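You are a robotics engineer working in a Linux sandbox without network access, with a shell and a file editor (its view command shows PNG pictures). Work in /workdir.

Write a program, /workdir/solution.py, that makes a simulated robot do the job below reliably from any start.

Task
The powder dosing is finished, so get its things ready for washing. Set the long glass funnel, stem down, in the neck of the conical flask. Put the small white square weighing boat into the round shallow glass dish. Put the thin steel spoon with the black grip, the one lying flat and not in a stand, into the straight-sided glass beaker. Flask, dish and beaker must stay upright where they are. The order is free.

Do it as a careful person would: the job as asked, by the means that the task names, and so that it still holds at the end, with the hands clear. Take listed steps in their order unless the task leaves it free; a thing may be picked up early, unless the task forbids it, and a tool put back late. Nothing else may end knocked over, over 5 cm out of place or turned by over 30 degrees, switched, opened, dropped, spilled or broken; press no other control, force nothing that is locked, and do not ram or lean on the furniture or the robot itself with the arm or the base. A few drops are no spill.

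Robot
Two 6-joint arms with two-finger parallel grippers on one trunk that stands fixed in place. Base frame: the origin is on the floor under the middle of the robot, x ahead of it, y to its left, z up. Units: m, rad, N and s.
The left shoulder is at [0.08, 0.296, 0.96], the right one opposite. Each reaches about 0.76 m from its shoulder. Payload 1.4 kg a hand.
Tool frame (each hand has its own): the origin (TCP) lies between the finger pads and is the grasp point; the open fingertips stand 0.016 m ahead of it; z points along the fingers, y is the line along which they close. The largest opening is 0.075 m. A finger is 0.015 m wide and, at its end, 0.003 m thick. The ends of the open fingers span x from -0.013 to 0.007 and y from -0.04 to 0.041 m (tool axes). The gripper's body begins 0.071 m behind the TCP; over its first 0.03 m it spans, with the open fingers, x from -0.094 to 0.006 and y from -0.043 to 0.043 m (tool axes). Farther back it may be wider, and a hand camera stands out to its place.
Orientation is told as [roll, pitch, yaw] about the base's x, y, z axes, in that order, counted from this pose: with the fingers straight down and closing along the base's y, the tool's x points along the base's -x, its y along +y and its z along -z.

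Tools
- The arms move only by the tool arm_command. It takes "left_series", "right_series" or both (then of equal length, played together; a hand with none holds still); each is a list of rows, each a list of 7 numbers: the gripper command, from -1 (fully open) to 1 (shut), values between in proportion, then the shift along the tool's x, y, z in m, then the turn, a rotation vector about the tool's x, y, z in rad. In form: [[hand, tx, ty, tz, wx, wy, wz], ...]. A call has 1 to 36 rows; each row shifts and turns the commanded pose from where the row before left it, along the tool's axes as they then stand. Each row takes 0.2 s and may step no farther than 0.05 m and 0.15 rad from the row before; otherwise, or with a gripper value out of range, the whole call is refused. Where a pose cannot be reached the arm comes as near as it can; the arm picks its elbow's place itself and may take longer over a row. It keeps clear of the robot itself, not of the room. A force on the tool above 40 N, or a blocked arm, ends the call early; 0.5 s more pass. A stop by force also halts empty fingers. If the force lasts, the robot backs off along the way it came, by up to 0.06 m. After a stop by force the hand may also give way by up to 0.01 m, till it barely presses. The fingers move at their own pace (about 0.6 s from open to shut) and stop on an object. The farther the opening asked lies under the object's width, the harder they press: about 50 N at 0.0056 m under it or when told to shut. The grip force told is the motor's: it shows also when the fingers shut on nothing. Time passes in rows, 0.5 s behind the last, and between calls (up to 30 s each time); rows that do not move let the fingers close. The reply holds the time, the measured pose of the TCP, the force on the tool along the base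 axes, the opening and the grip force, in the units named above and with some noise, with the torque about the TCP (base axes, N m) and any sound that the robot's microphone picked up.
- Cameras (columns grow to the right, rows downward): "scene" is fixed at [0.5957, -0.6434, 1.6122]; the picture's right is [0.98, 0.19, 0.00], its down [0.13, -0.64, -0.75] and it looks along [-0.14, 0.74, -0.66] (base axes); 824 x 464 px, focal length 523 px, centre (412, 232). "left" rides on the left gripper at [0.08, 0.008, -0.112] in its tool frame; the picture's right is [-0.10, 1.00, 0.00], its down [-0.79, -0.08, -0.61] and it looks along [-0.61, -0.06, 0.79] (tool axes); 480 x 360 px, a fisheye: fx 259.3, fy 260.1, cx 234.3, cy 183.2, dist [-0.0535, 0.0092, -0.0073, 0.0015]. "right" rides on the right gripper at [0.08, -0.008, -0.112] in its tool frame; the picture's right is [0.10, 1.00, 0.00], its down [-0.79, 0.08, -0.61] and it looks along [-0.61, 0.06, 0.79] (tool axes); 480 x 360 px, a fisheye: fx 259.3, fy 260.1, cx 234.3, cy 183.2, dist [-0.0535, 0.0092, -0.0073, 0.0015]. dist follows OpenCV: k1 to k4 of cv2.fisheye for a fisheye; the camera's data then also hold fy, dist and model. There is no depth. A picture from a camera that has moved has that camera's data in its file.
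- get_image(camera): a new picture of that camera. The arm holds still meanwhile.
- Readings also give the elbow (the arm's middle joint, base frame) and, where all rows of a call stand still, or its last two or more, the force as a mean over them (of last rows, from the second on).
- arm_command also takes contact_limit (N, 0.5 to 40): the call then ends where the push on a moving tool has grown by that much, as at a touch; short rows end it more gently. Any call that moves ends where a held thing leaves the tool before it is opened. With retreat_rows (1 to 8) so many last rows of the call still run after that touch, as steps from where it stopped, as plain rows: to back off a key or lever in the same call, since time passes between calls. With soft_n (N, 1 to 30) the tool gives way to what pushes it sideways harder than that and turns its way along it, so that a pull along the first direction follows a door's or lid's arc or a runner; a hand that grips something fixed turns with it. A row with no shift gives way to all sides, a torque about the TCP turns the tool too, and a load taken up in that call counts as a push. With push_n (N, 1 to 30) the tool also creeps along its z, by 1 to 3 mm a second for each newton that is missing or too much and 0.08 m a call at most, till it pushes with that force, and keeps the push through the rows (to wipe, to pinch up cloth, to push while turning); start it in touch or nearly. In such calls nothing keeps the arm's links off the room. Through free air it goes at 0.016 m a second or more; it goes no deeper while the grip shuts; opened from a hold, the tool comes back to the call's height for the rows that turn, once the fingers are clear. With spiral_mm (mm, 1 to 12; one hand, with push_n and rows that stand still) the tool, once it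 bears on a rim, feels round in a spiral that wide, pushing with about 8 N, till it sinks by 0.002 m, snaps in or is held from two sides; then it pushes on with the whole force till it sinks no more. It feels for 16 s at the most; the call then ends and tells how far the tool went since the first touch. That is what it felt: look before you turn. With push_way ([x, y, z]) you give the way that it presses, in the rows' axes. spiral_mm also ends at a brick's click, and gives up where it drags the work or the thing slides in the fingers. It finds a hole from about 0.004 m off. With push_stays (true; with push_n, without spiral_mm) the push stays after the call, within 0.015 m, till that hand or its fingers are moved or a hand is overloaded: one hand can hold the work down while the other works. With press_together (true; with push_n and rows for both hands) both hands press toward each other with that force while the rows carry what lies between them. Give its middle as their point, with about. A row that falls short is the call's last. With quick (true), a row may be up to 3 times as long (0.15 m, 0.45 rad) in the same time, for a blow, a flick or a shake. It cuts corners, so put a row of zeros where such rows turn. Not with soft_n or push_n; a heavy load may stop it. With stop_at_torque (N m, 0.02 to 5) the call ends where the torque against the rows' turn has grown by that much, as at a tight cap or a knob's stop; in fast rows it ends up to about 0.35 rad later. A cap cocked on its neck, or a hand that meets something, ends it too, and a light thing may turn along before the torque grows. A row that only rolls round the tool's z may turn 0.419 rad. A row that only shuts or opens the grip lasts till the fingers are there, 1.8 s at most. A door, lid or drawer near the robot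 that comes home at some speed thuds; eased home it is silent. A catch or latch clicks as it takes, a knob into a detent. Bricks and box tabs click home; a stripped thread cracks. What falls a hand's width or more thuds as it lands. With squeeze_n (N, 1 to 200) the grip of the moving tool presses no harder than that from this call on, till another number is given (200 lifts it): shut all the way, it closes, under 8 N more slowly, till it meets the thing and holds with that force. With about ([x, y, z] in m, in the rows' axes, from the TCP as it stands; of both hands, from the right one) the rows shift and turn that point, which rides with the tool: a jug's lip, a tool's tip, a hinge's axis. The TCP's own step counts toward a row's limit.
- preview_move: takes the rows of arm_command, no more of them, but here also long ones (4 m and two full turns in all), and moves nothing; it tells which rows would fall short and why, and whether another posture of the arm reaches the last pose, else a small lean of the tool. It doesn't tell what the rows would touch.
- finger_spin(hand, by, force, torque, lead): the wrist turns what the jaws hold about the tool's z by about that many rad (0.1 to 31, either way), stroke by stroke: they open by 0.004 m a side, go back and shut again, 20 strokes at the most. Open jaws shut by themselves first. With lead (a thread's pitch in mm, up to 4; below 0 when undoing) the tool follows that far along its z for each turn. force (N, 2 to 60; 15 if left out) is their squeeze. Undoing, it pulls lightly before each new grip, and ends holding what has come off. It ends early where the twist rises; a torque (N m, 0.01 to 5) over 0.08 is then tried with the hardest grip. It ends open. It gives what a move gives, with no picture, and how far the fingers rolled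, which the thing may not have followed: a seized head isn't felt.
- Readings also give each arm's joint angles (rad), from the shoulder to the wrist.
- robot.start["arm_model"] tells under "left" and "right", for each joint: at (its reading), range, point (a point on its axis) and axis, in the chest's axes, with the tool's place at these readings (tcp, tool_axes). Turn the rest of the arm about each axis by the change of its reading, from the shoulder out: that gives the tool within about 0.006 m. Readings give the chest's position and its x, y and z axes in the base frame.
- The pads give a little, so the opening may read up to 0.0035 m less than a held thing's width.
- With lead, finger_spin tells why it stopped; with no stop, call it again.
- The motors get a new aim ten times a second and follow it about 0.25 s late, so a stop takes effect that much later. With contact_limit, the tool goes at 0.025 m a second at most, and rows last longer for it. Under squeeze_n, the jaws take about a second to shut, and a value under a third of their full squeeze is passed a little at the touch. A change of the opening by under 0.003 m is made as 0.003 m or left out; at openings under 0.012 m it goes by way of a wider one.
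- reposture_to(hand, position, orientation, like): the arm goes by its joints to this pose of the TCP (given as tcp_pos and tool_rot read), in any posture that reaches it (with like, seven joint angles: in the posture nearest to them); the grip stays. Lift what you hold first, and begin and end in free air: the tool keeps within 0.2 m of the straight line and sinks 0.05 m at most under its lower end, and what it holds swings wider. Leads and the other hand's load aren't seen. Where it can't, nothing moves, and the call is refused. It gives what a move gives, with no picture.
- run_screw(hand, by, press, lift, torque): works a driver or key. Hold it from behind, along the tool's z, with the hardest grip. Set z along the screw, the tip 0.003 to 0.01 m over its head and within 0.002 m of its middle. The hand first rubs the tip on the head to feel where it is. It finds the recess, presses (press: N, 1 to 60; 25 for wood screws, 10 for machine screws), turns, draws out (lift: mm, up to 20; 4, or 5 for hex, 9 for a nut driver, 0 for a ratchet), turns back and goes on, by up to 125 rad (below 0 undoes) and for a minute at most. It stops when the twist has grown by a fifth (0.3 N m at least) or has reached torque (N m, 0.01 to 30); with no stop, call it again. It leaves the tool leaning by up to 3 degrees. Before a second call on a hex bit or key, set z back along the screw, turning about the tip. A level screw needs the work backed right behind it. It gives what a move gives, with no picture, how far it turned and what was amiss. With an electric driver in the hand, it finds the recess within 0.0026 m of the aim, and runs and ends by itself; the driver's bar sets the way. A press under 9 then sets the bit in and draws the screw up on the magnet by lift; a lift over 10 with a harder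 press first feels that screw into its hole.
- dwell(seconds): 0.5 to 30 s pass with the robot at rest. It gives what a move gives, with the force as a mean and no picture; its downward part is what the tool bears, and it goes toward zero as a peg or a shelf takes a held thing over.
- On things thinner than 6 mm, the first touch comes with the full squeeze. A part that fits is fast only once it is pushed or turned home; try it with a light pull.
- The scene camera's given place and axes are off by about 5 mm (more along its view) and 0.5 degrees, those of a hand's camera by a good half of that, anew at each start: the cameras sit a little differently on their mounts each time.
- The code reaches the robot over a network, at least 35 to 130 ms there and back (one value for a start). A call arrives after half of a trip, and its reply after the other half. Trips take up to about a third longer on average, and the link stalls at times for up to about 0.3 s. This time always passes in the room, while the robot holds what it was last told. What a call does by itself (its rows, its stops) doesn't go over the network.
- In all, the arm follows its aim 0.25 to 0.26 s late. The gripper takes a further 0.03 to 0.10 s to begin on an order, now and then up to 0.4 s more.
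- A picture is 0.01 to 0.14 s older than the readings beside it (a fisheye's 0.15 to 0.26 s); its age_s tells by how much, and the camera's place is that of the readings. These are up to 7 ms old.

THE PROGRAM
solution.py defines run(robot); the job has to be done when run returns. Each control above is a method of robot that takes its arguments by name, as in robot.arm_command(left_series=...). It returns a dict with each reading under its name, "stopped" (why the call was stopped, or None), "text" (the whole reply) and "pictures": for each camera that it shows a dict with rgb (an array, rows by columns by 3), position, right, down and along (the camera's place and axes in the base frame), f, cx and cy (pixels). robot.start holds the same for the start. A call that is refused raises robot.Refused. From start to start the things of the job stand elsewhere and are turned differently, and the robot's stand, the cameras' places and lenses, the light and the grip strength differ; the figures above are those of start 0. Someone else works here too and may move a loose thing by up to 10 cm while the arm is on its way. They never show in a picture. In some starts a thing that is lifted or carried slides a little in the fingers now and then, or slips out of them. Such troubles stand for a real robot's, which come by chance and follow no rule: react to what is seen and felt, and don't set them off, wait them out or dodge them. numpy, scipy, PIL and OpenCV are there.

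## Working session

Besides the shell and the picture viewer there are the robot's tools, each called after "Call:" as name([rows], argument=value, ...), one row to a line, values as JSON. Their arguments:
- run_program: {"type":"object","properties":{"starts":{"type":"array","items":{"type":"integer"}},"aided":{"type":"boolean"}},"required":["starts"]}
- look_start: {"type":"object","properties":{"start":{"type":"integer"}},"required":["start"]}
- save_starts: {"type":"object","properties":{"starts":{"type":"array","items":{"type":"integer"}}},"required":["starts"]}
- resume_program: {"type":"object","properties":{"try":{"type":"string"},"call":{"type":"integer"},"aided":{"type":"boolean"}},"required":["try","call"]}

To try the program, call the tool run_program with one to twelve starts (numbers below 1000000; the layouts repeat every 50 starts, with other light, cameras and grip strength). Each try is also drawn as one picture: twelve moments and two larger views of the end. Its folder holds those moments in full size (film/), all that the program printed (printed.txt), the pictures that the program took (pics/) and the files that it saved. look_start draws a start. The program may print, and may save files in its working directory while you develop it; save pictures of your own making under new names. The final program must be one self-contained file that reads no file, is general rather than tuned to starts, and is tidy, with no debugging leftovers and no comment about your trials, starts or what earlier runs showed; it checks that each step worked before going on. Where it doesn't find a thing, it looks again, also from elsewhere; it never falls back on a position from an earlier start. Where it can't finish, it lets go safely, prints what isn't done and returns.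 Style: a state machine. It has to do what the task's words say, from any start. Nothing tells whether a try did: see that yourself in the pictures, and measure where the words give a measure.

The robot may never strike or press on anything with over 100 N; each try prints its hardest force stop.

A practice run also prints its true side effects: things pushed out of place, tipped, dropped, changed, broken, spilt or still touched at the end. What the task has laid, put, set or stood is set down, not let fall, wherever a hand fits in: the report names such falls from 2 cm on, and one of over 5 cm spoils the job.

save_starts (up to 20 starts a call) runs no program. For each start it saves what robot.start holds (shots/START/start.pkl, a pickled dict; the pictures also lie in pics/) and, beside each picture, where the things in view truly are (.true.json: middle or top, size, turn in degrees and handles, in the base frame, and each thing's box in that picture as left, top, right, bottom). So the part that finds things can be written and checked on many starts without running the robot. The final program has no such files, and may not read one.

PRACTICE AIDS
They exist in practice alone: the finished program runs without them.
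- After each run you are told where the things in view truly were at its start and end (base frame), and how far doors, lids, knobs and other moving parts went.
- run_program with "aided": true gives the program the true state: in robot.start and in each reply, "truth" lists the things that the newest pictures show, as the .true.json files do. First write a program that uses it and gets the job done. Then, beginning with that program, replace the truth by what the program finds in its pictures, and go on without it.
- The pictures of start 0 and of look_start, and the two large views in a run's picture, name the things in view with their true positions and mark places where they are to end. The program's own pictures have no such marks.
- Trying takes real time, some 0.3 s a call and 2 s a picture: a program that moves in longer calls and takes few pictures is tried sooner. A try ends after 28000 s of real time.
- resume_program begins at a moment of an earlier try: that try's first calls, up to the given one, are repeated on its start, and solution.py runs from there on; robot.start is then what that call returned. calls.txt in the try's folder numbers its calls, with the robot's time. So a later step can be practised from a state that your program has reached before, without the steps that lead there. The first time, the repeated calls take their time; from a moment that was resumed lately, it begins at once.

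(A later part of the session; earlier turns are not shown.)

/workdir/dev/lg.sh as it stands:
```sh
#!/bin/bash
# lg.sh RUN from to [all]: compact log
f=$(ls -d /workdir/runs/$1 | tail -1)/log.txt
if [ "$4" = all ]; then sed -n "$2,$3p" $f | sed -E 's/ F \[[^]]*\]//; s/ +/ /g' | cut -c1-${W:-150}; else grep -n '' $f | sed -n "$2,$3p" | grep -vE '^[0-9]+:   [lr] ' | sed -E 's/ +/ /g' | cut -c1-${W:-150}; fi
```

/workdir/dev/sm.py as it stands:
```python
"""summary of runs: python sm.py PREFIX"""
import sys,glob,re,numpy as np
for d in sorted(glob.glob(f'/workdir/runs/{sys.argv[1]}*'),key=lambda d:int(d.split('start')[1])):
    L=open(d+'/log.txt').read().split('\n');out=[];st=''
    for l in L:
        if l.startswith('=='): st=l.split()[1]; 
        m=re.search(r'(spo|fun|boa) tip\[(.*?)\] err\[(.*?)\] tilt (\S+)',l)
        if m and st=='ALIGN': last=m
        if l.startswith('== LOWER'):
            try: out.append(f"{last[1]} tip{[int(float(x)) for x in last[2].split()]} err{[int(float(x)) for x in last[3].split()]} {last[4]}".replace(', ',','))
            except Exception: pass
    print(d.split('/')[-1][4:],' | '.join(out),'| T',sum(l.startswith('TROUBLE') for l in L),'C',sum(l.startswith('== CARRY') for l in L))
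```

Call:
run_program(starts=[74,75,76,77,78,79,80,81,82,83,84,58], aided=true)

```text
start 74: the program ran to its end; ended at 265 s after 153 calls; force stops 0; side effects: none; picture: runs/027_start74/film.png
truly, at the start (base frame, m): glass funnel middle [0.545, 0.05, 0.934], turned 180.0 degrees; conical flask middle [0.748, -0.021, 0.982], turned -65.0 degrees; white weighing boat middle [0.424, 0.227, 0.915], turned -151.0 degrees; petri dish middle [0.607, 0.322, 0.917], turned 99.0 degrees; powder spoon middle [0.51, -0.15, 0.924], turned -179.0 degrees; lab beaker middle [0.653, -0.294, 0.957], turned -39.0 degrees; balance power key middle [0.727, 0.295, 0.959], slid to -0.0 (shut 0.0, open 0.002)
truly, at the end (base frame, m): glass funnel middle [0.749, -0.023, 1.029], turned 140.0 degrees; conical flask middle [0.749, -0.024, 0.982], turned -65.0 degrees; white weighing boat middle [0.605, 0.322, 0.919], turned -180.0 degrees; petri dish middle [0.607, 0.322, 0.917], turned 99.0 degrees; powder spoon middle [0.652, -0.296, 0.972], turned 175.0 degrees; lab beaker middle [0.653, -0.294, 0.957], turned -39.0 degrees; balance front door middle [0.692, 0.47, 1.099], slid to 0.0 (shut 0.0, open 0.16)
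truly, parts that move: balance power key slides from 0 (shut) to 2 (open) mm: -0 at the start, -0 to -0 on the way, -0 at the end; balance front door slides from 0 (shut) to 160 (open) mm: 0 at the start, 0 to 0 on the way, 0 at the end; balance tare key slides from 0 (shut) to 2 (open) mm: -0 at the start, -0 to -0 on the way, -0 at the end; balance calibrate key slides from 0 (shut) to 2 (open) mm: -0 at the start, -0 to -0 on the way, -0 at the end; balance print key slides from 0 (shut) to 2 (open) mm: -0 at the start, -0 to -0 on the way, -0 at the end; weighing pan slides from 0 (shut) to 3 (open) mm: 0 at the start, 0 to 0 on the way, 0 at the end; balance far door slides from 0 (shut) to 160 (open) mm: 0 at the start, 0 to 0 on the way, 0 at the end; acrylic cabinet door turns from 0 (shut) to 100 (open) degrees: 0 at the start, 0 to 0 on the way, 0 at the end
Could not line the thing up with the vessel's mouth: the spoon does not come to rest over the beaker
The boat is in the dish.
The spoon is in the beaker.
The funnel is in the flask.

start 75: the program ran to its end; ended at 220 s after 129 calls; force stops 0; side effects: none; picture: runs/027_start75/film.png
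truly, at the start (base frame, m): glass funnel middle [0.545, 0.1, 0.934], turned 180.0 degrees; conical flask middle [0.695, -0.013, 0.982], turned 89.0 degrees; white weighing boat middle [0.569, 0.343, 0.915], turned -175.0 degrees; petri dish middle [0.49, 0.232, 0.917], turned -100.0 degrees; powder spoon middle [0.51, -0.1, 0.924], turned -179.0 degrees; lab beaker middle [0.522, -0.197, 0.957], turned 101.0 degrees; balance power key middle [0.727, 0.345, 0.959], slid to -0.0 (shut 0.0, open 0.002)
truly, at the end (base frame, m): glass funnel middle [0.696, -0.01, 1.029], turned 158.0 degrees; conical flask middle [0.695, -0.013, 0.982], turned 88.0 degrees; white weighing boat middle [0.49, 0.233, 0.919], turned 171.0 degrees; petri dish middle [0.49, 0.232, 0.917], turned -100.0 degrees; powder spoon middle [0.52, -0.195, 0.972], turned -170.0 degrees; lab beaker middle [0.522, -0.197, 0.957], turned 100.0 degrees
truly, parts that move: balance power key slides from 0 (shut) to 2 (open) mm: -0 at the start, -0 to -0 on the way, -0 at the end; balance tare key slides from 0 (shut) to 2 (open) mm: -0 at the start, -0 to -0 on the way, -0 at the end; balance front door slides from 0 (shut) to 160 (open) mm: 0 at the start, 0 to 0 on the way, 0 at the end; balance calibrate key slides from 0 (shut) to 2 (open) mm: -0 at the start, -0 to -0 on the way, -0 at the end; balance print key slides from 0 (shut) to 2 (open) mm: -0 at the start, -0 to -0 on the way, -0 at the end; weighing pan slides from 0 (shut) to 3 (open) mm: 0 at the start, 0 to 0 on the way, 0 at the end; balance far door slides from 0 (shut) to 160 (open) mm: 0 at the start, 0 to 0 on the way, 0 at the end; acrylic cabinet door turns from 0 (shut) to 100 (open) degrees: 0 at the start, 0 to 0 on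 the way, 0 at the end
The boat is in the dish.
The spoon is in the beaker.
The funnel is in the flask.

start 76: the program ran to its end; ended at 220 s after 126 calls; force stops 0; side effects: none; picture: runs/027_start76/film.png
truly, at the start (base frame, m): glass funnel middle [0.545, 0.1, 0.934], turned 180.0 degrees; conical flask middle [0.653, -0.06, 0.982], turned 15.0 degrees; white weighing boat middle [0.525, 0.296, 0.915], turned 19.0 degrees; petri dish middle [0.634, 0.225, 0.917], turned -158.0 degrees; powder spoon middle [0.51, -0.1, 0.924], turned -179.0 degrees; lab beaker middle [0.552, -0.243, 0.957], turned 90.0 degrees; balance power key middle [0.727, 0.345, 0.959], slid to -0.0 (shut 0.0, open 0.002)
truly, at the end (base frame, m): glass funnel middle [0.653, -0.06, 1.029], turned 142.0 degrees; conical flask middle [0.653, -0.06, 0.982], turned 15.0 degrees; white weighing boat middle [0.637, 0.222, 0.919], turned -7.0 degrees; petri dish middle [0.634, 0.225, 0.917], turned -158.0 degrees; powder spoon middle [0.55, -0.24, 0.972], turned -150.0 degrees; lab beaker middle [0.552, -0.243, 0.957], turned 90.0 degrees
truly, parts that move: balance power key slides from 0 (shut) to 2 (open) mm: -0 at the start, -0 to -0 on the way, -0 at the end; balance front door slides from 0 (shut) to 160 (open) mm: 0 at the start, 0 to 0 on the way, 0 at the end; weighing pan slides from 0 (shut) to 3 (open) mm: 0 at the start, 0 to 0 on the way, 0 at the end; balance far door slides from 0 (shut) to 160 (open) mm: 0 at the start, 0 to 0 on the way, 0 at the end; balance tare key slides from 0 (shut) to 2 (open) mm: -0 at the start, -0 to -0 on the way, -0 at the end; balance calibrate key slides from 0 (shut) to 2 (open) mm: -0 at the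 start, -0 to -0 on the way, -0 at the end; balance print key slides from 0 (shut) to 2 (open) mm: -0 at the start, -0 to -0 on the way, -0 at the end; acrylic cabinet door turns from 0 (shut) to 100 (open) degrees: 0 at the start, 0 to 0 on the way, 0 at the end
The boat is in the dish.
The spoon is in the beaker.
The funnel is in the flask.

start 77: the program ran to its end; ended at 214 s after 120 calls; force stops 0; side effects: none; picture: runs/027_start77/film.png
truly, at the start (base frame, m): glass funnel middle [0.495, 0.05, 0.934], turned 180.0 degrees; conical flask middle [0.736, -0.018, 0.982], turned 102.0 degrees; white weighing boat middle [0.522, 0.362, 0.915], turned 151.0 degrees; petri dish middle [0.591, 0.169, 0.917], turned 127.0 degrees; powder spoon middle [0.46, -0.15, 0.924], turned -179.0 degrees; lab beaker middle [0.473, -0.231, 0.957], turned 155.0 degrees; balance power key middle [0.677, 0.295, 0.959], slid to -0.0 (shut 0.0, open 0.002); balance front door middle [0.642, 0.47, 1.099], slid to 0.0 (shut 0.0, open 0.16); balance tare key middle [0.717, 0.295, 0.959], slid to -0.0 (shut 0.0, open 0.002)
truly, at the end (base frame, m): glass funnel middle [0.735, -0.016, 1.029], turned 176.0 degrees; conical flask middle [0.736, -0.018, 0.982], turned 102.0 degrees; white weighing boat middle [0.591, 0.167, 0.919], turned 165.0 degrees; petri dish middle [0.591, 0.169, 0.917], turned 127.0 degrees; powder spoon middle [0.469, -0.231, 0.971], turned -170.0 degrees; lab beaker middle [0.473, -0.231, 0.957], turned 155.0 degrees; balance front door middle [0.642, 0.47, 1.099], slid to 0.0 (shut 0.0, open 0.16); balance power key middle [0.677, 0.295, 0.959], slid to -0.0 (shut 0.0, open 0.002); acrylic cabinet door middle [0.708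, -0.332, 1.163], turned to 0.0 degrees (shut 0.0, open 100.0); balance tare key middle [0.717, 0.295, 0.959], slid to -0.0 (shut 0.0, open 0.002)
truly, parts that move: balance power key slides from 0 (shut) to 2 (open) mm: -0 at the start, -0 to -0 on the way, -0 at the end; balance front door slides from 0 (shut) to 160 (open) mm: 0 at the start, 0 to 0 on the way, 0 at the end; balance tare key slides from 0 (shut) to 2 (open) mm: -0 at the start, -0 to -0 on the way, -0 at the end; acrylic cabinet door turns from 0 (shut) to 100 (open) degrees: 0 at the start, 0 to 0 on the way, 0 at the end; weighing pan slides from 0 (shut) to 3 (open) mm: 0 at the start, 0 to 0 on the way, 0 at the end; balance far door slides from 0 (shut) to 160 (open) mm: 0 at the start, 0 to 0 on the way, 0 at the end; balance calibrate key slides from 0 (shut) to 2 (open) mm: -0 at the start, -0 to -0 on the way, -0 at the end; balance print key slides from 0 (shut) to 2 (open) mm: -0 at the start, -0 to -0 on the way, -0 at the end
The boat is in the dish.
The spoon is in the beaker.
The funnel is in the flask.

start 78: the program ran to its end; ended at 219 s after 123 calls; force stops 0; side effects: none; picture: runs/027_start78/film.png
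truly, at the start (base frame, m): glass funnel middle [0.545, 0.0, 0.934], turned 180.0 degrees; conical flask middle [0.772, -0.08, 0.982], turned 171.0 degrees; white weighing boat middle [0.497, 0.276, 0.915], turned 132.0 degrees; petri dish middle [0.563, 0.154, 0.917], turned 167.0 degrees; powder spoon middle [0.51, -0.2, 0.924], turned -179.0 degrees; lab beaker middle [0.569, -0.323, 0.957], turned -43.0 degrees; balance power key middle [0.727, 0.245, 0.959], slid to -0.0 (shut 0.0, open 0.002)
truly, at the end (base frame, m): glass funnel middle [0.773, -0.081, 1.029], turned 136.0 degrees; conical flask middle [0.772, -0.081, 0.982], turned 171.0 degrees; white weighing boat middle [0.564, 0.152, 0.919], turned 74.0 degrees; petri dish middle [0.563, 0.154, 0.917], turned 167.0 degrees; powder spoon middle [0.565, -0.325, 0.971], turned -128.0 degrees; lab beaker middle [0.569, -0.323, 0.957], turned -43.0 degrees; balance front door middle [0.692, 0.42, 1.099], slid to 0.0 (shut 0.0, open 0.16)
truly, parts that move: balance power key slides from 0 (shut) to 2 (open) mm: -0 at the start, -0 to -0 on the way, -0 at the end; balance front door slides from 0 (shut) to 160 (open) mm: 0 at the start, 0 to 0 on the way, 0 at the end; weighing pan slides from 0 (shut) to 3 (open) mm: 0 at the start, 0 to 0 on the way, 0 at the end; balance far door slides from 0 (shut) to 160 (open) mm: 0 at the start, 0 to 0 on the way, 0 at the end; balance tare key slides from 0 (shut) to 2 (open) mm: -0 at the start, -0 to -0 on the way, -0 at the end; balance calibrate key slides from 0 (shut) to 2 (open) mm: -0 at the start, -0 to -0 on the way, -0 at the end; acrylic cabinet door turns from 0 (shut) to 100 (open) degrees: 0 at the start, 0 to 0 on the way, 0 at the end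; lower acrylic tray slides from 0 (shut) to 170 (open) mm: 0 at the start, 0 to 0 on the way, 0 at the end
The boat is in the dish.
The spoon is in the beaker.
The funnel is in the flask.

start 79: the program ran to its end; ended at 222 s after 120 calls; force stops 0; side effects: none; picture: runs/027_start79/film.png
truly, at the start (base frame, m): glass funnel middle [0.495, 0.05, 0.934], turned 180.0 degrees; conical flask middle [0.581, -0.063, 0.982], turned 74.0 degrees; white weighing boat middle [0.527, 0.417, 0.915], turned 51.0 degrees; petri dish middle [0.494, 0.285, 0.917], turned -15.0 degrees; powder spoon middle [0.46, -0.15, 0.924], turned -179.0 degrees; lab beaker middle [0.59, -0.201, 0.957], turned -74.0 degrees; balance power key middle [0.677, 0.295, 0.959], slid to -0.0 (shut 0.0, open 0.002); balance front door middle [0.642, 0.47, 1.099], slid to 0.0 (shut 0.0, open 0.16); balance tare key middle [0.717, 0.295, 0.959], slid to -0.0 (shut 0.0, open 0.002)
truly, at the end (base frame, m): glass funnel middle [0.582, -0.067, 1.032], turned 141.0 degrees; conical flask middle [0.581, -0.063, 0.982], turned 75.0 degrees; white weighing boat middle [0.496, 0.284, 0.919], turned 89.0 degrees; petri dish middle [0.494, 0.285, 0.917], turned -15.0 degrees; powder spoon middle [0.587, -0.196, 0.972], turned -152.0 degrees; lab beaker middle [0.59, -0.201, 0.957], turned -74.0 degrees; balance front door middle [0.642, 0.47, 1.099], slid to 0.0 (shut 0.0, open 0.16); balance power key middle [0.677, 0.295, 0.959], slid to -0.0 (shut 0.0, open 0.002); acrylic cabinet door middle [0.708, -0.332, 1.163], turned to 0.0 degrees (shut 0.0, open 100.0); balance tare key middle [0.717, 0.295, 0.959], slid to -0.0 (shut 0.0, open 0.002)
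truly, parts that move: balance power key slides from 0 (shut) to 2 (open) mm: -0 at the start, -0 to -0 on the way, -0 at the end; balance front door slides from 0 (shut) to 160 (open) mm: 0 at the start, 0 to 0 on the way, 0 at the end; balance tare key slides from 0 (shut) to 2 (open) mm: -0 at the start, -0 to -0 on the way, -0 at the end; acrylic cabinet door turns from 0 (shut) to 100 (open) degrees: 0 at the start, 0 to 0 on the way, 0 at the end; weighing pan slides from 0 (shut) to 3 (open) mm: 0 at the start, 0 to 0 on the way, 0 at the end; balance calibrate key slides from 0 (shut) to 2 (open) mm: -0 at the start, -0 to -0 on the way, -0 at the end; balance far door slides from 0 (shut) to 160 (open) mm: 0 at the start, 0 to 0 on the way, 0 at the end; balance print key slides from 0 (shut) to 2 (open) mm: -0 at the start, -0 to -0 on the way, -0 at the end
The boat is in the dish.
The spoon is in the beaker.
The funnel is in the flask.

start 80: the program ran to its end; ended at 299 s after 152 calls; force stops 0; side effects: none; picture: runs/027_start80/film.png
truly, at the start (base frame, m): glass funnel middle [0.495, 0.05, 0.934], turned 180.0 degrees; conical flask middle [0.602, -0.129, 0.982], turned -157.0 degrees; white weighing boat middle [0.474, 0.37, 0.915], turned 123.0 degrees; petri dish middle [0.608, 0.185, 0.917], turned 179.0 degrees; powder spoon middle [0.46, -0.15, 0.924], turned -179.0 degrees; lab beaker middle [0.595, -0.325, 0.957], turned -83.0 degrees; balance power key middle [0.677, 0.295, 0.959], slid to -0.0 (shut 0.0, open 0.002); balance front door middle [0.642, 0.47, 1.099], slid to 0.0 (shut 0.0, open 0.16); balance tare key middle [0.717, 0.295, 0.959], slid to -0.0 (shut 0.0, open 0.002)
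truly, at the end (base frame, m): glass funnel middle [0.602, -0.13, 1.029], turned 142.0 degrees; conical flask middle [0.602, -0.129, 0.982], turned -157.0 degrees; white weighing boat middle [0.61, 0.184, 0.919], turned 79.0 degrees; petri dish middle [0.608, 0.185, 0.917], turned 179.0 degrees; powder spoon middle [0.59, -0.333, 0.972], turned 130.0 degrees; lab beaker middle [0.595, -0.325, 0.957], turned -83.0 degrees; balance front door middle [0.642, 0.47, 1.099], slid to 0.0 (shut 0.0, open 0.16); balance power key middle [0.677, 0.295, 0.959], slid to -0.0 (shut 0.0, open 0.002); acrylic cabinet door middle [0.708, -0.332, 1.163], turned to 0.0 degrees (shut 0.0, open 100.0)
truly, parts that move: balance power key slides from 0 (shut) to 2 (open) mm: -0 at the start, -0 to -0 on the way, -0 at the end; balance front door slides from 0 (shut) to 160 (open) mm: 0 at the start, 0 to 0 on the way, 0 at the end; balance tare key slides from 0 (shut) to 2 (open) mm: -0 at the start, -0 to -0 on the way, -0 at the end; acrylic cabinet door turns from 0 (shut) to 100 (open) degrees: 0 at the start, 0 to 0 on the way, 0 at the end; weighing pan slides from 0 (shut) to 3 (open) mm: 0 at the start, 0 to 0 on the way, 0 at the end; balance calibrate key slides from 0 (shut) to 2 (open) mm: -0 at the start, -0 to -0 on the way, -0 at the end; balance print key slides from 0 (shut) to 2 (open) mm: -0 at the start, -0 to -0 on the way, -0 at the end; balance far door slides from 0 (shut) to 160 (open) mm: 0 at the start, 0 to 0 on the way, 0 at the end
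Could not lift the thing: the left arm stopped: stopped in row 8 (left hand): the held thing left the tool; the commanded pose is now the measured one
The boat is in the dish.
The spoon is in the beaker.
The funnel is in the flask.

start 81: the program ran to its end; ended at 249 s after 145 calls; force stops 0; side effects: none; picture: runs/027_start81/film.png
truly, at the start (base frame, m): glass funnel middle [0.545, 0.1, 0.934], turned 180.0 degrees; conical flask middle [0.57, -0.015, 0.982], turned -71.0 degrees; white weighing boat middle [0.429, 0.395, 0.915], turned 61.0 degrees; petri dish middle [0.584, 0.225, 0.917], turned 109.0 degrees; powder spoon middle [0.51, -0.1, 0.924], turned -179.0 degrees; lab beaker middle [0.682, -0.136, 0.957], turned 127.0 degrees; balance power key middle [0.727, 0.345, 0.959], slid to -0.0 (shut 0.0, open 0.002)
truly, at the end (base frame, m): glass funnel middle [0.576, -0.021, 1.032], turned 149.0 degrees; conical flask middle [0.57, -0.015, 0.982], turned -71.0 degrees; white weighing boat middle [0.587, 0.224, 0.919], turned -9.0 degrees; petri dish middle [0.584, 0.225, 0.917], turned 109.0 degrees; powder spoon middle [0.678, -0.134, 0.972], turned -164.0 degrees; lab beaker middle [0.682, -0.136, 0.957], turned 127.0 degrees; balance front door middle [0.692, 0.52, 1.099], slid to 0.0 (shut 0.0, open 0.16)
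truly, parts that move: balance power key slides from 0 (shut) to 2 (open) mm: -0 at the start, -0 to -0 on the way, -0 at the end; balance front door slides from 0 (shut) to 160 (open) mm: 0 at the start, 0 to 0 on the way, 0 at the end; weighing pan slides from 0 (shut) to 3 (open) mm: 0 at the start, 0 to 0 on the way, 0 at the end; balance tare key slides from 0 (shut) to 2 (open) mm: -0 at the start, -0 to -0 on the way, -0 at the end; balance calibrate key slides from 0 (shut) to 2 (open) mm: -0 at the start, -0 to -0 on the way, -0 at the end; balance far door slides from 0 (shut) to 160 (open) mm: 0 at the start, 0 to 0 on the way, 0 at the end; acrylic cabinet door turns from 0 (shut) to 100 (open) degrees: 0 at the start, 0 to 0 on the way, 0 at the end; lower acrylic tray slides from 0 (shut) to 170 (open) mm: 0 at the start, 0 to 0 on the way, 0 at the end
Could not take hold of the thing: the boat is not between the fingers
The boat is in the dish.
The spoon is in the beaker.
The funnel is in the flask.

start 82: the program ran to its end; ended at 228 s after 127 calls; force stops 0; side effects: none; picture: runs/027_start82/film.png
truly, at the start (base frame, m): glass funnel middle [0.495, 0.1, 0.934], turned 180.0 degrees; conical flask middle [0.703, 0.047, 0.982], turned 78.0 degrees; white weighing boat middle [0.565, 0.339, 0.915], turned -141.0 degrees; petri dish middle [0.594, 0.223, 0.917], turned -155.0 degrees; powder spoon middle [0.46, -0.1, 0.924], turned -179.0 degrees; lab beaker middle [0.526, -0.194, 0.957], turned 49.0 degrees; balance power key middle [0.677, 0.345, 0.959], slid to -0.0 (shut 0.0, open 0.002); balance front door middle [0.642, 0.52, 1.099], slid to 0.0 (shut 0.0, open 0.16); balance tare key middle [0.717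, 0.345, 0.959], slid to -0.0 (shut 0.0, open 0.002)
truly, at the end (base frame, m): glass funnel middle [0.702, 0.046, 1.029], turned 139.0 degrees; conical flask middle [0.703, 0.047, 0.982], turned 78.0 degrees; white weighing boat middle [0.594, 0.221, 0.919], turned 172.0 degrees; petri dish middle [0.594, 0.223, 0.917], turned -155.0 degrees; powder spoon middle [0.525, -0.193, 0.972], turned -164.0 degrees; lab beaker middle [0.526, -0.194, 0.957], turned 49.0 degrees; acrylic cabinet door middle [0.708, -0.282, 1.163], turned to 0.0 degrees (shut 0.0, open 100.0); balance front door middle [0.642, 0.52, 1.099], slid to 0.0 (shut 0.0, open 0.16); balance power key middle [0.677, 0.345, 0.959], slid to -0.0 (shut 0.0, open 0.002); balance tare key middle [0.717, 0.345, 0.959], slid to -0.0 (shut 0.0, open 0.002)
truly, parts that move: balance power key slides from 0 (shut) to 2 (open) mm: -0 at the start, -0 to -0 on the way, -0 at the end; balance front door slides from 0 (shut) to 160 (open) mm: 0 at the start, 0 to 0 on the way, 0 at the end; balance tare key slides from 0 (shut) to 2 (open) mm: -0 at the start, -0 to -0 on the way, -0 at the end; acrylic cabinet door turns from 0 (shut) to 100 (open) degrees: 0 at the start, 0 to 0 on the way, 0 at the end; balance calibrate key slides from 0 (shut) to 2 (open) mm: -0 at the start, -0 to -0 on the way, -0 at the end; balance print key slides from 0 (shut) to 2 (open) mm: -0 at the start, -0 to -0 on the way, -0 at the end; weighing pan slides from 0 (shut) to 3 (open) mm: 0 at the start, 0 to 0 on the way, 0 at the end; balance far door slides from 0 (shut) to 160 (open) mm: 0 at the start, 0 to 0 on the way, 0 at the end
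The boat is in the dish.
The spoon is in the beaker.
The funnel is in the flask.

start 83: the program ran to its end; ended at 245 s after 137 calls; force stops 0; side effects: none; picture: runs/027_start83/film.png
truly, at the start (base frame, m): glass funnel middle [0.495, 0.0, 0.934], turned 180.0 degrees; conical flask middle [0.724, -0.068, 0.982], turned -140.0 degrees; white weighing boat middle [0.574, 0.308, 0.915], turned -136.0 degrees; petri dish middle [0.421, 0.102, 0.917], turned 89.0 degrees; powder spoon middle [0.46, -0.2, 0.924], turned -179.0 degrees; lab beaker middle [0.518, -0.316, 0.957], turned 69.0 degrees; balance front door middle [0.642, 0.42, 1.099], slid to 0.0 (shut 0.0, open 0.16); balance power key middle [0.677, 0.245, 0.959], slid to -0.0 (shut 0.0, open 0.002); balance tare key middle [0.717, 0.245, 0.959], slid to -0.0 (shut 0.0, open 0.002); analytical balance middle [0.737, 0.392, 1.072], turned -90.0 degrees; glass vial middle [0.737, 0.428, 1.034], turned -90.0 degrees
truly, at the end (base frame, m): glass funnel middle [0.724, -0.068, 1.029], turned 156.0 degrees; conical flask middle [0.724, -0.068, 0.982], turned -140.0 degrees; white weighing boat middle [0.42, 0.103, 0.919], turned 151.0 degrees; petri dish middle [0.421, 0.102, 0.917], turned 89.0 degrees; powder spoon middle [0.519, -0.307, 0.972], turned -176.0 degrees; lab beaker middle [0.518, -0.316, 0.957], turned 69.0 degrees; balance front door middle [0.642, 0.42, 1.099], slid to 0.0 (shut 0.0, open 0.16); balance power key middle [0.677, 0.245, 0.959], slid to -0.0 (shut 0.0, open 0.002); acrylic cabinet door middle [0.708, -0.382, 1.163], turned to 0.0 degrees (shut 0.0, open 100.0); balance tare key middle [0.717, 0.245, 0.959], slid to -0.0 (shut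 0.0, open 0.002)
truly, parts that move: balance front door slides from 0 (shut) to 160 (open) mm: 0 at the start, 0 to 0 on the way, 0 at the end; balance power key slides from 0 (shut) to 2 (open) mm: -0 at the start, -0 to -0 on the way, -0 at the end; balance tare key slides from 0 (shut) to 2 (open) mm: -0 at the start, -0 to -0 on the way, -0 at the end; acrylic cabinet door turns from 0 (shut) to 100 (open) degrees: 0 at the start, 0 to 0 on the way, 0 at the end; balance calibrate key slides from 0 (shut) to 2 (open) mm: -0 at the start, -0 to -0 on the way, -0 at the end; weighing pan slides from 0 (shut) to 3 (open) mm: 0 at the start, 0 to 0 on the way, 0 at the end; balance print key slides from 0 (shut) to 2 (open) mm: -0 at the start, -0 to -0 on the way, -0 at the end; balance far door slides from 0 (shut) to 160 (open) mm: 0 at the start, 0 to 0 on the way, 0 at the end
Could not take hold of the thing: the spoon is not between the fingers
The boat is in the dish.
The spoon is in the beaker.
The funnel is in the flask.

start 84: the program ran to its end; ended at 212 s after 118 calls; force stops 0; side effects: none; picture: runs/027_start84/film.png
truly, at the start (base frame, m): glass funnel middle [0.495, -0.05, 0.934], turned 180.0 degrees; conical flask middle [0.596, -0.261, 0.982], turned 93.0 degrees; white weighing boat middle [0.412, 0.257, 0.915], turned 2.0 degrees; petri dish middle [0.442, 0.101, 0.917], turned -85.0 degrees; powder spoon middle [0.46, -0.25, 0.924], turned -179.0 degrees; lab beaker middle [0.624, -0.375, 0.957], turned -19.0 degrees; balance front door middle [0.642, 0.37, 1.099], slid to 0.0 (shut 0.0, open 0.16); balance power key middle [0.677, 0.195, 0.959], slid to -0.0 (shut 0.0, open 0.002); analytical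 balance cord middle [0.578, 0.602, 0.919]; balance tare key middle [0.717, 0.195, 0.959], slid to -0.0 (shut 0.0, open 0.002); analytical balance middle [0.737, 0.342, 1.072], turned -90.0 degrees; glass vial middle [0.737, 0.378, 1.034], turned -90.0 degrees; weighing pan middle [0.737, 0.379, 0.998], slid to 0.0 (shut 0.0, open 0.003)
truly, at the end (base frame, m): glass funnel middle [0.596, -0.261, 1.029], turned 154.0 degrees; conical flask middle [0.596, -0.261, 0.982], turned 93.0 degrees; white weighing boat middle [0.443, 0.1, 0.919], turned -27.0 degrees; petri dish middle [0.442, 0.101, 0.917], turned -85.0 degrees; powder spoon middle [0.624, -0.375, 0.972], turned 170.0 degrees; lab beaker middle [0.624, -0.375, 0.957], turned -19.0 degrees; balance front door middle [0.642, 0.37, 1.099], slid to 0.0 (shut 0.0, open 0.16); balance power key middle [0.677, 0.195, 0.959], slid to -0.0 (shut 0.0, open 0.002); acrylic cabinet door middle [0.708, -0.432, 1.163], turned to 0.0 degrees (shut 0.0, open 100.0)
truly, parts that move: balance front door slides from 0 (shut) to 160 (open) mm: 0 at the start, 0 to 0 on the way, 0 at the end; balance power key slides from 0 (shut) to 2 (open) mm: -0 at the start, -0 to -0 on the way, -0 at the end; balance tare key slides from 0 (shut) to 2 (open) mm: -0 at the start, -0 to -0 on the way, -0 at the end; weighing pan slides from 0 (shut) to 3 (open) mm: 0 at the start, 0 to 0 on the way, 0 at the end; acrylic cabinet door turns from 0 (shut) to 100 (open) degrees: 0 at the start, 0 to 0 on the way, 0 at the end; balance calibrate key slides from 0 (shut) to 2 (open) mm: -0 at the start, -0 to -0 on the way, -0 at the end; balance print key slides from 0 (shut) to 2 (open) mm: -0 at the start, -0 to -0 on the way, -0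 at the end; lower acrylic tray slides from 0 (shut) to 170 (open) mm: 0 at the start, 0 to 0 on the way, 0 at the end
The boat is in the dish.
The spoon is in the beaker.
The funnel is in the flask.

start 58: the program ran to its end; ended at 212 s after 118 calls; force stops 0; side effects: none; picture: runs/027_start58/film.png
truly, at the start (base frame, m): glass funnel middle [0.495, 0.05, 0.934], turned 180.0 degrees; conical flask middle [0.647, -0.067, 0.982], turned -164.0 degrees; white weighing boat middle [0.562, 0.27, 0.915], turned -143.0 degrees; petri dish middle [0.453, 0.262, 0.917], turned -9.0 degrees; powder spoon middle [0.46, -0.15, 0.924], turned -179.0 degrees; lab beaker middle [0.625, -0.196, 0.957], turned -20.0 degrees; balance power key middle [0.677, 0.295, 0.959], slid to -0.0 (shut 0.0, open 0.002); balance front door middle [0.642, 0.47, 1.099], slid to 0.0 (shut 0.0, open 0.16)
truly, at the end (base frame, m): glass funnel middle [0.648, -0.066, 1.032], turned 148.0 degrees; conical flask middle [0.647, -0.067, 0.982], turned -164.0 degrees; white weighing boat middle [0.453, 0.263, 0.919], turned 174.0 degrees; petri dish middle [0.453, 0.262, 0.917], turned -9.0 degrees; powder spoon middle [0.623, -0.193, 0.972], turned -144.0 degrees; lab beaker middle [0.625, -0.196, 0.957], turned -20.0 degrees; balance front door middle [0.642, 0.47, 1.099], slid to 0.0 (shut 0.0, open 0.16); acrylic cabinet door middle [0.708, -0.332, 1.163], turned to 0.0 degrees (shut 0.0, open 100.0)
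truly, parts that move: balance power key slides from 0 (shut) to 2 (open) mm: -0 at the start, -0 to -0 on the way, -0 at the end; balance front door slides from 0 (shut) to 160 (open) mm: 0 at the start, 0 to 0 on the way, 0 at the end; acrylic cabinet door turns from 0 (shut) to 100 (open) degrees: 0 at the start, 0 to 0 on the way, 0 at the end; weighing pan slides from 0 (shut) to 3 (open) mm: 0 at the start, 0 to 0 on the way, 0 at the end; balance far door slides from 0 (shut) to 160 (open) mm: 0 at the start, 0 to 0 on the way, 0 at the end; balance tare key slides from 0 (shut) to 2 (open) mm: -0 at the start, -0 to -0 on the way, -0 at the end; balance calibrate key slides from 0 (shut) to 2 (open) mm: -0 at the start, -0 to -0 on the way, -0 at the end; lower acrylic tray slides from 0 (shut) to 170 (open) mm: 0 at the start, 0 to 0 on the way, 0 at the end
The boat is in the dish.
The spoon is in the beaker.
The funnel is in the flask.
```

```bash
cd /workdir/dev; python sm.py 027; grep -c RECAL ../runs/027*/log.txt | grep -v ':0'; grep -c HELD ../runs/027*/log.txt | grep -v ':0'; n=$(grep -n TROUBLE ../runs/027_start74/log.txt | head -1 | cut -d: -f1); W=150 ./lg.sh 027_start74 $((n-50)) $((n+25)) all
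```

```text
start58 boa tip[2,1,51] err[0,0,-1] 0/1 | spo tip[3,-1,115] err[-4,0,1] 23/21 | fun tip[1,-3,156] err[0,2,0] 0/0 | T 0 C 3
start74 boa tip[-3,0,48] err[4,1,-2] 0/2 | spo tip[4,-4,115] err[-3,4,1] 22/21 | fun tip[0,1,155] err[-2,0,0] 5/5 | T 1 C 4
start75 boa tip[4,1,50] err[-1,0,-2] 0/1 | spo tip[-1,3,120] err[1,-4,-1] 21/22 | fun tip[-3,7,162] err[2,-6,-4] 1/4 | T 0 C 3
start76 boa tip[5,1,51] err[-3,1,0] 0/6 | spo tip[2,6,115] err[-3,-5,-1] 21/19 | fun tip[3,-2,160] err[-2,0,1] 1/1 | T 0 C 3
start77 boa tip[2,0,47] err[-1,0,1] 3/0 | spo tip[-5,2,115] err[4,-1,-1] 23/24 | fun tip[0,3,153] err[0,-4,6] 1/1 | T 0 C 3
start78 boa tip[1,-2,37] err[-1,1,1] 0/0 | spo tip[1,0,117] err[-1,0,-1] 22/23 | fun tip[-4,3,151] err[0,-2,2] 15/14 | T 0 C 3
start79 boa tip[2,-2,46] err[-1,1,-1] 0/1 | spo tip[1,0,112] err[-2,-1,5] 25/24 | fun tip[-2,-5,155] err[1,4,-3] 1/1 | T 0 C 3
start80 boa tip[3,3,51] err[-2,1,0] 1/1 | spo tip[-4,5,112] err[3,-3,-1] 23/27 | fun tip[-1,-8,165] err[1,7,-5] 0/2 | T 1 C 4
start81 boa tip[3,-2,41] err[-2,1,0] 1/0 | spo tip[-3,3,117] err[0,-5,-3] 24/23 | fun tip[0,0,154] err[2,2,3] 0/1 | T 1 C 3
start82 boa tip[-1,-1,37] err[1,0,-1] 1/2 | spo tip[-7,1,117] err[6,1,-1] 19/23 | fun tip[-4,-6,166] err[2,6,-6] 1/1 | T 0 C 4
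start83 boa tip[-2,0,39] err[2,-1,0] 1/1 | spo tip[7,6,118] err[-6,-5,-3] 22/22 | fun tip[-2,0,153] err[1,0,0] 5/4 | T 1 C 3
start84 boa tip[2,0,49] err[-1,1,-1] 0/0 | spo tip[9,-3,114] err[-10,3,2] 23/18 | fun tip[0,-6,161] err[-1,4,-3] 1/1 | T 0 C 3
../runs/027_start75/log.txt:1
../runs/027_start77/log.txt:1
 r 2 d0.0 t 62.9 o 0.0521 0.0 z 1.1289
 r 18 d330.5 t 67.1 o 0.0521 0.0 z 1.0042 short 5 322 
v18 scene bea .45 fun .51(.7) fla .47 dis .51 boa .49 |
v19 right bea .31,.30 fun .46(.9) spo .51(.8) |
== GRASP call 40
 r 7 d27.9 t 70.7 o 0.0521 0.1 z 0.9646 short 7 40 miss [-1.2 -0.4 -6.6 -0.5 0.7 -0. ]
v20 right bea .30(.8),.32? fun .43(.8) spo .51(.9) |
 r 5 d15.8 t 72.8 o 0.0521 0.0 z 0.9504 short 2 14 miss [-0.6 0.8 1.4 0. -0. 0.3]
v21 right bea .32,.33? fun .39(.7) spo .53(.9) |
 r 4 d11.2 t 74.7 o 0.0521 0.1 z 0.9441 short 1 7 miss [ 0.7 -0.7 0.7 0. -0.3 -0.2]
 settled [ 0.8 -0.8 0.7]
 r 8 d0.0 t 77.9 o 0.0314 23.5 z 0.9432
== LIFT call 46
 r 9 d50.6 t 80.3 o 0.0314 23.8 z 0.987 short 2 45 miss [-1. -0.6 1.3 -0.2 0.3 0.2]
== CARRY call 47
0.0129 [0.0064 0.384 1. ]
 r 30 d251.7 t 87.0 o 0.0314 23.5 z 1.1811 short 1 274 
== ALIGN call 48
 l 26 d490.4 t 92.9 o 0.0745 0.1 z 1.0896 short 9 471 
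v22 left bea .35 fla .52(.3) spo .44(.7) | spo tip[ 6. 7. 143.] err[-7. 1. 0.] tilt 25/22
v23 scene bea .41(.6) fun .00(.0),.49F,.27TAKEN,.49(.9) fla .48 dis .52 spo .46(.4) boa .46 | spo tip[ 6. 7. 143.] err[-7. 1. 0.] tilt 25/22
v24 right | spo tip[ 6. 7. 143.] err[-7. 1. 0.] tilt 25/22
 r 7 d27.9 t 97.5 o 0.0314 24.0 z 1.1551 short 3 26 miss [0.8 2. 0.8 0.3 0.2 0.3]
 r 4 d2.9 t 98.9 o 0.0314 23.4 z 1.1508 short 5 6 miss [-0.5 -2.2 -4.1 -0.1 0. -0.2]
 r 4 d10.6 t 100.3 o 0.0314 23.6 z 1.1531 short 3 4 miss [ 0.3 1. -2.7 -0.1 0.6 0.1]
 settled [-0.8 0.7 -2.4]
v25 left bea .34 fla .54(.3) spo .40(.7) | spo tip[ 7. -2. 114.] err[-12. 3. 1.] tilt 25/19
v26 scene bea .37(.7) fun .49 fla .48 dis .52 boa .45 | spo tip[ 7. -2. 114.] err[-12. 3. 1.] tilt 25/19
v27 right | spo tip[ 7. -2. 114.] err[-12. 3. 1.] tilt 25/19
 r 5 d8.9 t 104.2 o 0.0314 23.6 z 1.1631 short 8 10 miss [-0.3 -1.5 7.8 0.3 -0.8 -0.1]
 r 4 d12.4 t 105.6 o 0.0314 23.2 z 1.1551 short 1 7 miss [-0.7 0.6 0.8 -0. -0.3 0.1]
 settled [-0.2 0.6 0.7]
v28 left bea .36 fla .54(.3) spo .39(.7) | spo tip[ 12. -2. 115.] err[-6. 4. -1.] tilt 19/16
v29 scene bea .37(.7) fun .49 fla .48 dis .52 boa .46 | spo tip[ 12. -2. 115.] err[-6. 4. -1.] tilt 19/16
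v30 right | spo tip[ 12. -2. 115.] err[-6. 4. -1.] tilt 19/16
 r 6 d10.4 t 109.8 o 0.0314 22.8 z 1.1491 short 5 7 miss [ 0.9 -1.6 -5.4 -0.3 0.5 -0.4]
 r 4 d10.2 t 111.2 o 0.0314 23.7 z 1.1519 short 3 3 miss [ 0.1 0.9 -3.2 -0.2 0.5 0.2]
 settled [-1. 0.5 -2.9]
v31 left bea .36 fla .53(.3) spo .39(.7) | spo tip[ 5. -2. 112.] err[-10. 3. 2.] tilt 25/20
v32 scene bea .37(.7) fun .49 fla .48 dis .52 boa .46 | spo tip[ 5. -2. 112.] err[-10. 3. 2.] tilt 25/20
v33 right | spo tip[ 5. -2. 112.] err[-10. 3. 2.] tilt 25/20
 r 5 d6.8 t 115.1 o 0.0314 23.4 z 1.1615 short 8 11 miss [-0.4 -1.1 7.6 0.1 -0.7 -0. ]
 r 4 d13.0 t 116.5 o 0.0314 23.7 z 1.1563 short 3 6 miss [-0.9 1. 2.1 0.2 -0.4 0.1]
 settled [-0.1 1.4 1.9]
v34 left bea .35 fla .55(.3) spo .41(.6) | spo tip[ 9. -2. 117.] err[-5. 3. -1.] tilt 19/17
v35 scene bea .38(.7) fun .50(.9) fla .48 dis .53 boa .46 | spo tip[ 9. -2. 117.] err[-5. 3. -1.] tilt 19/17
v36 right | spo tip[ 9. -2. 117.] err[-5. 3. -1.] tilt 19/17
 r 5 d5.1 t 120.4 o 0.0314 22.8 z 1.1482 short 5 8 miss [-0.3 -1.5 -5.4 0. 0.6 -0.3]
 r 4 d7.9 t 121.8 o 0.0314 23.7 z 1.1514 short 3 4 miss [ 0.1 1.6 -2.3 -0. 0.3 0.1]
 settled [-0.4 1.5 -2.1]
TROUBLE the spoon does not come to rest over the beaker
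== RECOVER call 75
 r 8 d0.0 t 124.0 o 0.0314 23.3 z 1.1523
 l 26 d491.4 t 129.8 o 0.0745 0.0 z 1.118 short 2 474 
== CARRY call 77
0.0061 [0.0083 0.384 1. ]
 r 19 d15.5 t 134.3 o 0.0314 23.3 z 1.1838 short 5 31 
== ALIGN call 78
 l 24 d346.0 t 139.8 o 0.0745 0.0 z 1.0879 short 2 355 
v37 left bea .39 fla .37(.7) spo .52(.6) | spo tip[ 7. -6. 145.] err[-3. 4. 2.] tilt 19/19
v38 scene bea .40(.7) fun .53 fla .48 dis .50(.8) boa .46 | spo tip[ 7. -6. 145.] err[-3. 4. 2.] tilt 19/19
v39 right | spo tip[ 7. -6. 145.] err[-3. 4. 2.] tilt 19/19
 r 7 d33.3 t 143.9 o 0.0314 23.4 z 1.1515 short 2 31 miss [-0.5 -1. 1.4 0.3 -0.1 -0.1]
 settled [-0.3 -0.4 1.3]
v40 left bea .35 fla .35(.8) spo .52(.6) | spo tip[ 4. -4. 115.] err[-3. 4. 1.] tilt 22/21
v41 scene bea .36(.7) fun .53 fla .48 dis .51(.8) boa .46 | spo tip[ 4. -4. 115.] err[-3. 4. 1.] tilt 22/21
v42 right | spo tip[ 4. -4. 115.] err[-3. 4. 1.] tilt 22/21
== LOWER call 86
 r 8 d41.8 t 148.4 o 0.0314 23.5 z 1.1108 short 2 42 miss [ 0.8 1. -1.3 -0.4 0.2 0.1]
v43 left bea .33,.34? fla .36(.8) spo .53(.6) | spo tip[-7. -4. 74.] err[-3. 4. 2.] tilt 23/22
 r 9 d46.5 t 151.3 o 0.0314 23.5 z 1.0663 short 2 46 miss [-0.4 1.6 -0.3 0.1 0.4 0.2]
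v44 left bea .33,.32,.34? fla .37(.8) spo .51(.5) | spo tip[-19. -2. 30.] err[-2. 4. 1.] tilt 22/22
 r 5 d15.8 t 153.4 o 0.0314 23.1 z 1.049 short 2 17 miss [-0.3 -1.2 -1.9 0. -0. -0. ]
 settled [-0.3 -1.1 -2. ]
== RELEASE call 91
 r 2 d0.0 t 154.6 o 0.0496 0.0 z 1.0498
```

```bash
cd /workdir/dev; n=$(grep -n TROUBLE ../runs/027_start83/log.txt | head -1 | cut -d: -f1); W=150 ./lg.sh 027_start83 $((n-14)) $((n+14)) all
```

```text
spoon 0.0195 right
== PREPARE call 35
v18 scene bea .51 fun .52 fla .59 dis .54 spo .60 boa .47 |
 l 22 d385.0 t 71.4 o 0.0746 0.1 z 1.0908 short 3 359 
v19 left bea .44 fun .46(.3) fla .39 spo .63 |
== APPROACH call 38
 r 2 d0.0 t 73.0 o 0.0518 0.1 z 1.1276
 r 15 d272.6 t 76.7 o 0.0518 0.0 z 1.0069 short 5 266 
v20 scene bea .48 fla .59 dis .55(.6) spo .59(.8) boa .47 |
v21 right bea .43 fun .51(.9) spo .57(.8) |
== GRASP call 42
 r 8 d34.8 t 80.4 o 0.0518 0.0 z 0.9668 short 5 42 miss [-3.8 -0.2 -2.6 -0.3 1. 0.1]
v22 right bea .43(.8) fun .49(.8) fla -.14(.4) spo .06(.9),.58F,.20TAKEN,.58 |
v23 right bea .40(.8) fun .49(.8) fla -.12(.4) spo .56 |
TROUBLE the spoon is not between the fingers
== RECOVER call 45
 r 2 d0.0 t 82.7 o 0.0518 0.0 z 0.9668
 r 10 d54.2 t 85.3 o 0.0518 0.2 z 1.0261 short 1 60 miss [-0.8 -0.9 0.6 -0.3 0.1 0.4]
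 l 22 d381.8 t 90.4 o 0.0746 0.1 z 1.1325 short 4 360 
 r 15 d255.6 t 94.0 o 0.0518 0.0 z 1.1308 short 1 248 
 r 2 d0.0 t 95.2 o 0.0749 0.1 z 1.1307
== SURVEY call 50
v24 scene bea .56 fun .49 fla .59 dis .54 spo .62 boa .49 |
v25 left bea .41(.5) fun .51 fla .35 dis .55 spo .56 boa .50 |
v26 right bea .50 fun .54 fla .51(.4) dis .47 spo .56 boa .38 |
== CHOOSE call 53
spoon 0.0196 right
== PREPARE call 53
v27 scene bea .56 fun .50 fla .59 dis .53 spo .62 boa .50 |
```

```bash
cd /workdir/dev; for s in 75 77; do grep -n -B7 -A9 HELD ../runs/027_start$s/log.txt | sed -E 's/ +/ /g' | cut -c1-150; echo; done
```

```text
152- l 7 d29.0 t 185.0 o 0.0096 21.8 z 1.1738 short 8 18 miss [-1. 0.2 8.7 -0.3 -0.7 0.1]
153-v48 right fla .33(.9),.34F dis .46 fun .23(.7),.22(.7) boa .31 | fun tip[ 9. -1. 143.] err[-9. 1. -2.] tilt 1/4
154- l 10 d57.9 t 188.2 o 0.0096 21.4 z 1.116 short 5 59 miss [ 1.9 0.6 -4.4 0. 0.1 0.3]
155-v49 right fla .32(.9),.32? dis .48 fun .23,.24 boa .30 | fun tip[ 0. 5. 86.] err[-1. -2. -2.] tilt 1/3
156- l 8 d41.4 t 191.1 o 0.0096 22.3 z 1.0739 short 1 42 miss [ 0.5 -0.6 -0.2 -0. -0. -0.1]
157-v50 right fla .36(.8) dis .53(.8) fun .25 boa .32(.9) | fun tip[-2. 1. 43.] err[-5. -3. 5.] tilt 3/3
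158- l 6 d18.6 t 193.4 o 0.0096 21.6 z 1.0672 short 11 7 miss [-2. -0.2 10.3 -0.7 -1.1 -0.1]
159: l 5 d13.9 t 195.0 o 0.0096 22.1 z 1.0667 short 10 1 HELD
160- l 4 d25.6 t 196.4 o 0.0096 21.9 z 1.0677 miss [-1.5 1. 10.6 -0.9 -1.1 -0.1]
161- settled [ 0.8 -0.9 10.7]
162-== RELEASE call 113
163- l 2 d0.0 t 197.4 o 0.0126 0.8 z 1.0676
164- l 2 d0.0 t 198.4 o 0.0168 1.3 z 1.0673
165- l 2 d0.0 t 199.6 o 0.021 2.0 z 1.0673
166- l 2 d0.0 t 200.5 o 0.0252 1.3 z 1.0674
167- l 2 d0.0 t 201.5 o 0.0294 0.9 z 1.0667
168- l 2 d0.0 t 202.8 o 0.0504 0.0 z 1.0667

142- r 7 d28.8 t 177.1 o 0.009 31.9 z 1.1777 short 5 21 miss [ 0.5 -0.9 5.2 -0. -0.6 -0.2]
143-v45 left bea .39 fla .34(.9) fun .27(.8) spo .61 | fun tip[ 1. 4. 133.] err[ 4. -6. 3.] tilt 1/1
144- r 9 d54.9 t 180.0 o 0.009 32.1 z 1.1288 short 2 49 miss [-0.9 1.8 -0.4 -0.1 0. 0.1]
145-v46 left bea .42(.9) fla .37(.8) fun .24 spo .61(.6) | fun tip[-5. 6. 85.] err[-1. -2. 4.] tilt 1/1
146- r 9 d53.0 t 182.9 o 0.009 31.9 z 1.0873 short 6 41 miss [ 0. -2.3 5.3 0.1 -0.1 -0. ]
147-v47 left bea .45(.4) fla .43(.8) fun .22,.23 | fun tip[ 2. 4. 44.] err[-1. -4. 5.] tilt 1/1
148- r 6 d18.8 t 185.2 o 0.009 32.1 z 1.0782 short 9 9 miss [-0.5 -0.1 9. 0.6 -1.5 -0.1]
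149: r 5 d12.1 t 186.8 o 0.009 32.1 z 1.0777 short 9 1 HELD
150- r 4 d18.8 t 188.2 o 0.009 32.0 z 1.0784 miss [-0.8 0.1 8.4 0.3 -1.6 0. ]
151- settled [2.6 0.8 8.4]
152-== RELEASE call 104
153- r 2 d0.0 t 189.2 o 0.013 0.6 z 1.0782
154- r 2 d0.0 t 190.2 o 0.0173 1.6 z 1.0783
155- r 2 d0.0 t 191.2 o 0.0216 1.1 z 1.0773
156- r 2 d0.0 t 192.2 o 0.0241 46.6 z 1.0769
157- r 2 d0.0 t 193.4 o 0.032 19.6 z 1.0768
158- r 2 d0.0 t 194.6 o 0.05 0.0 z 1.0769
```

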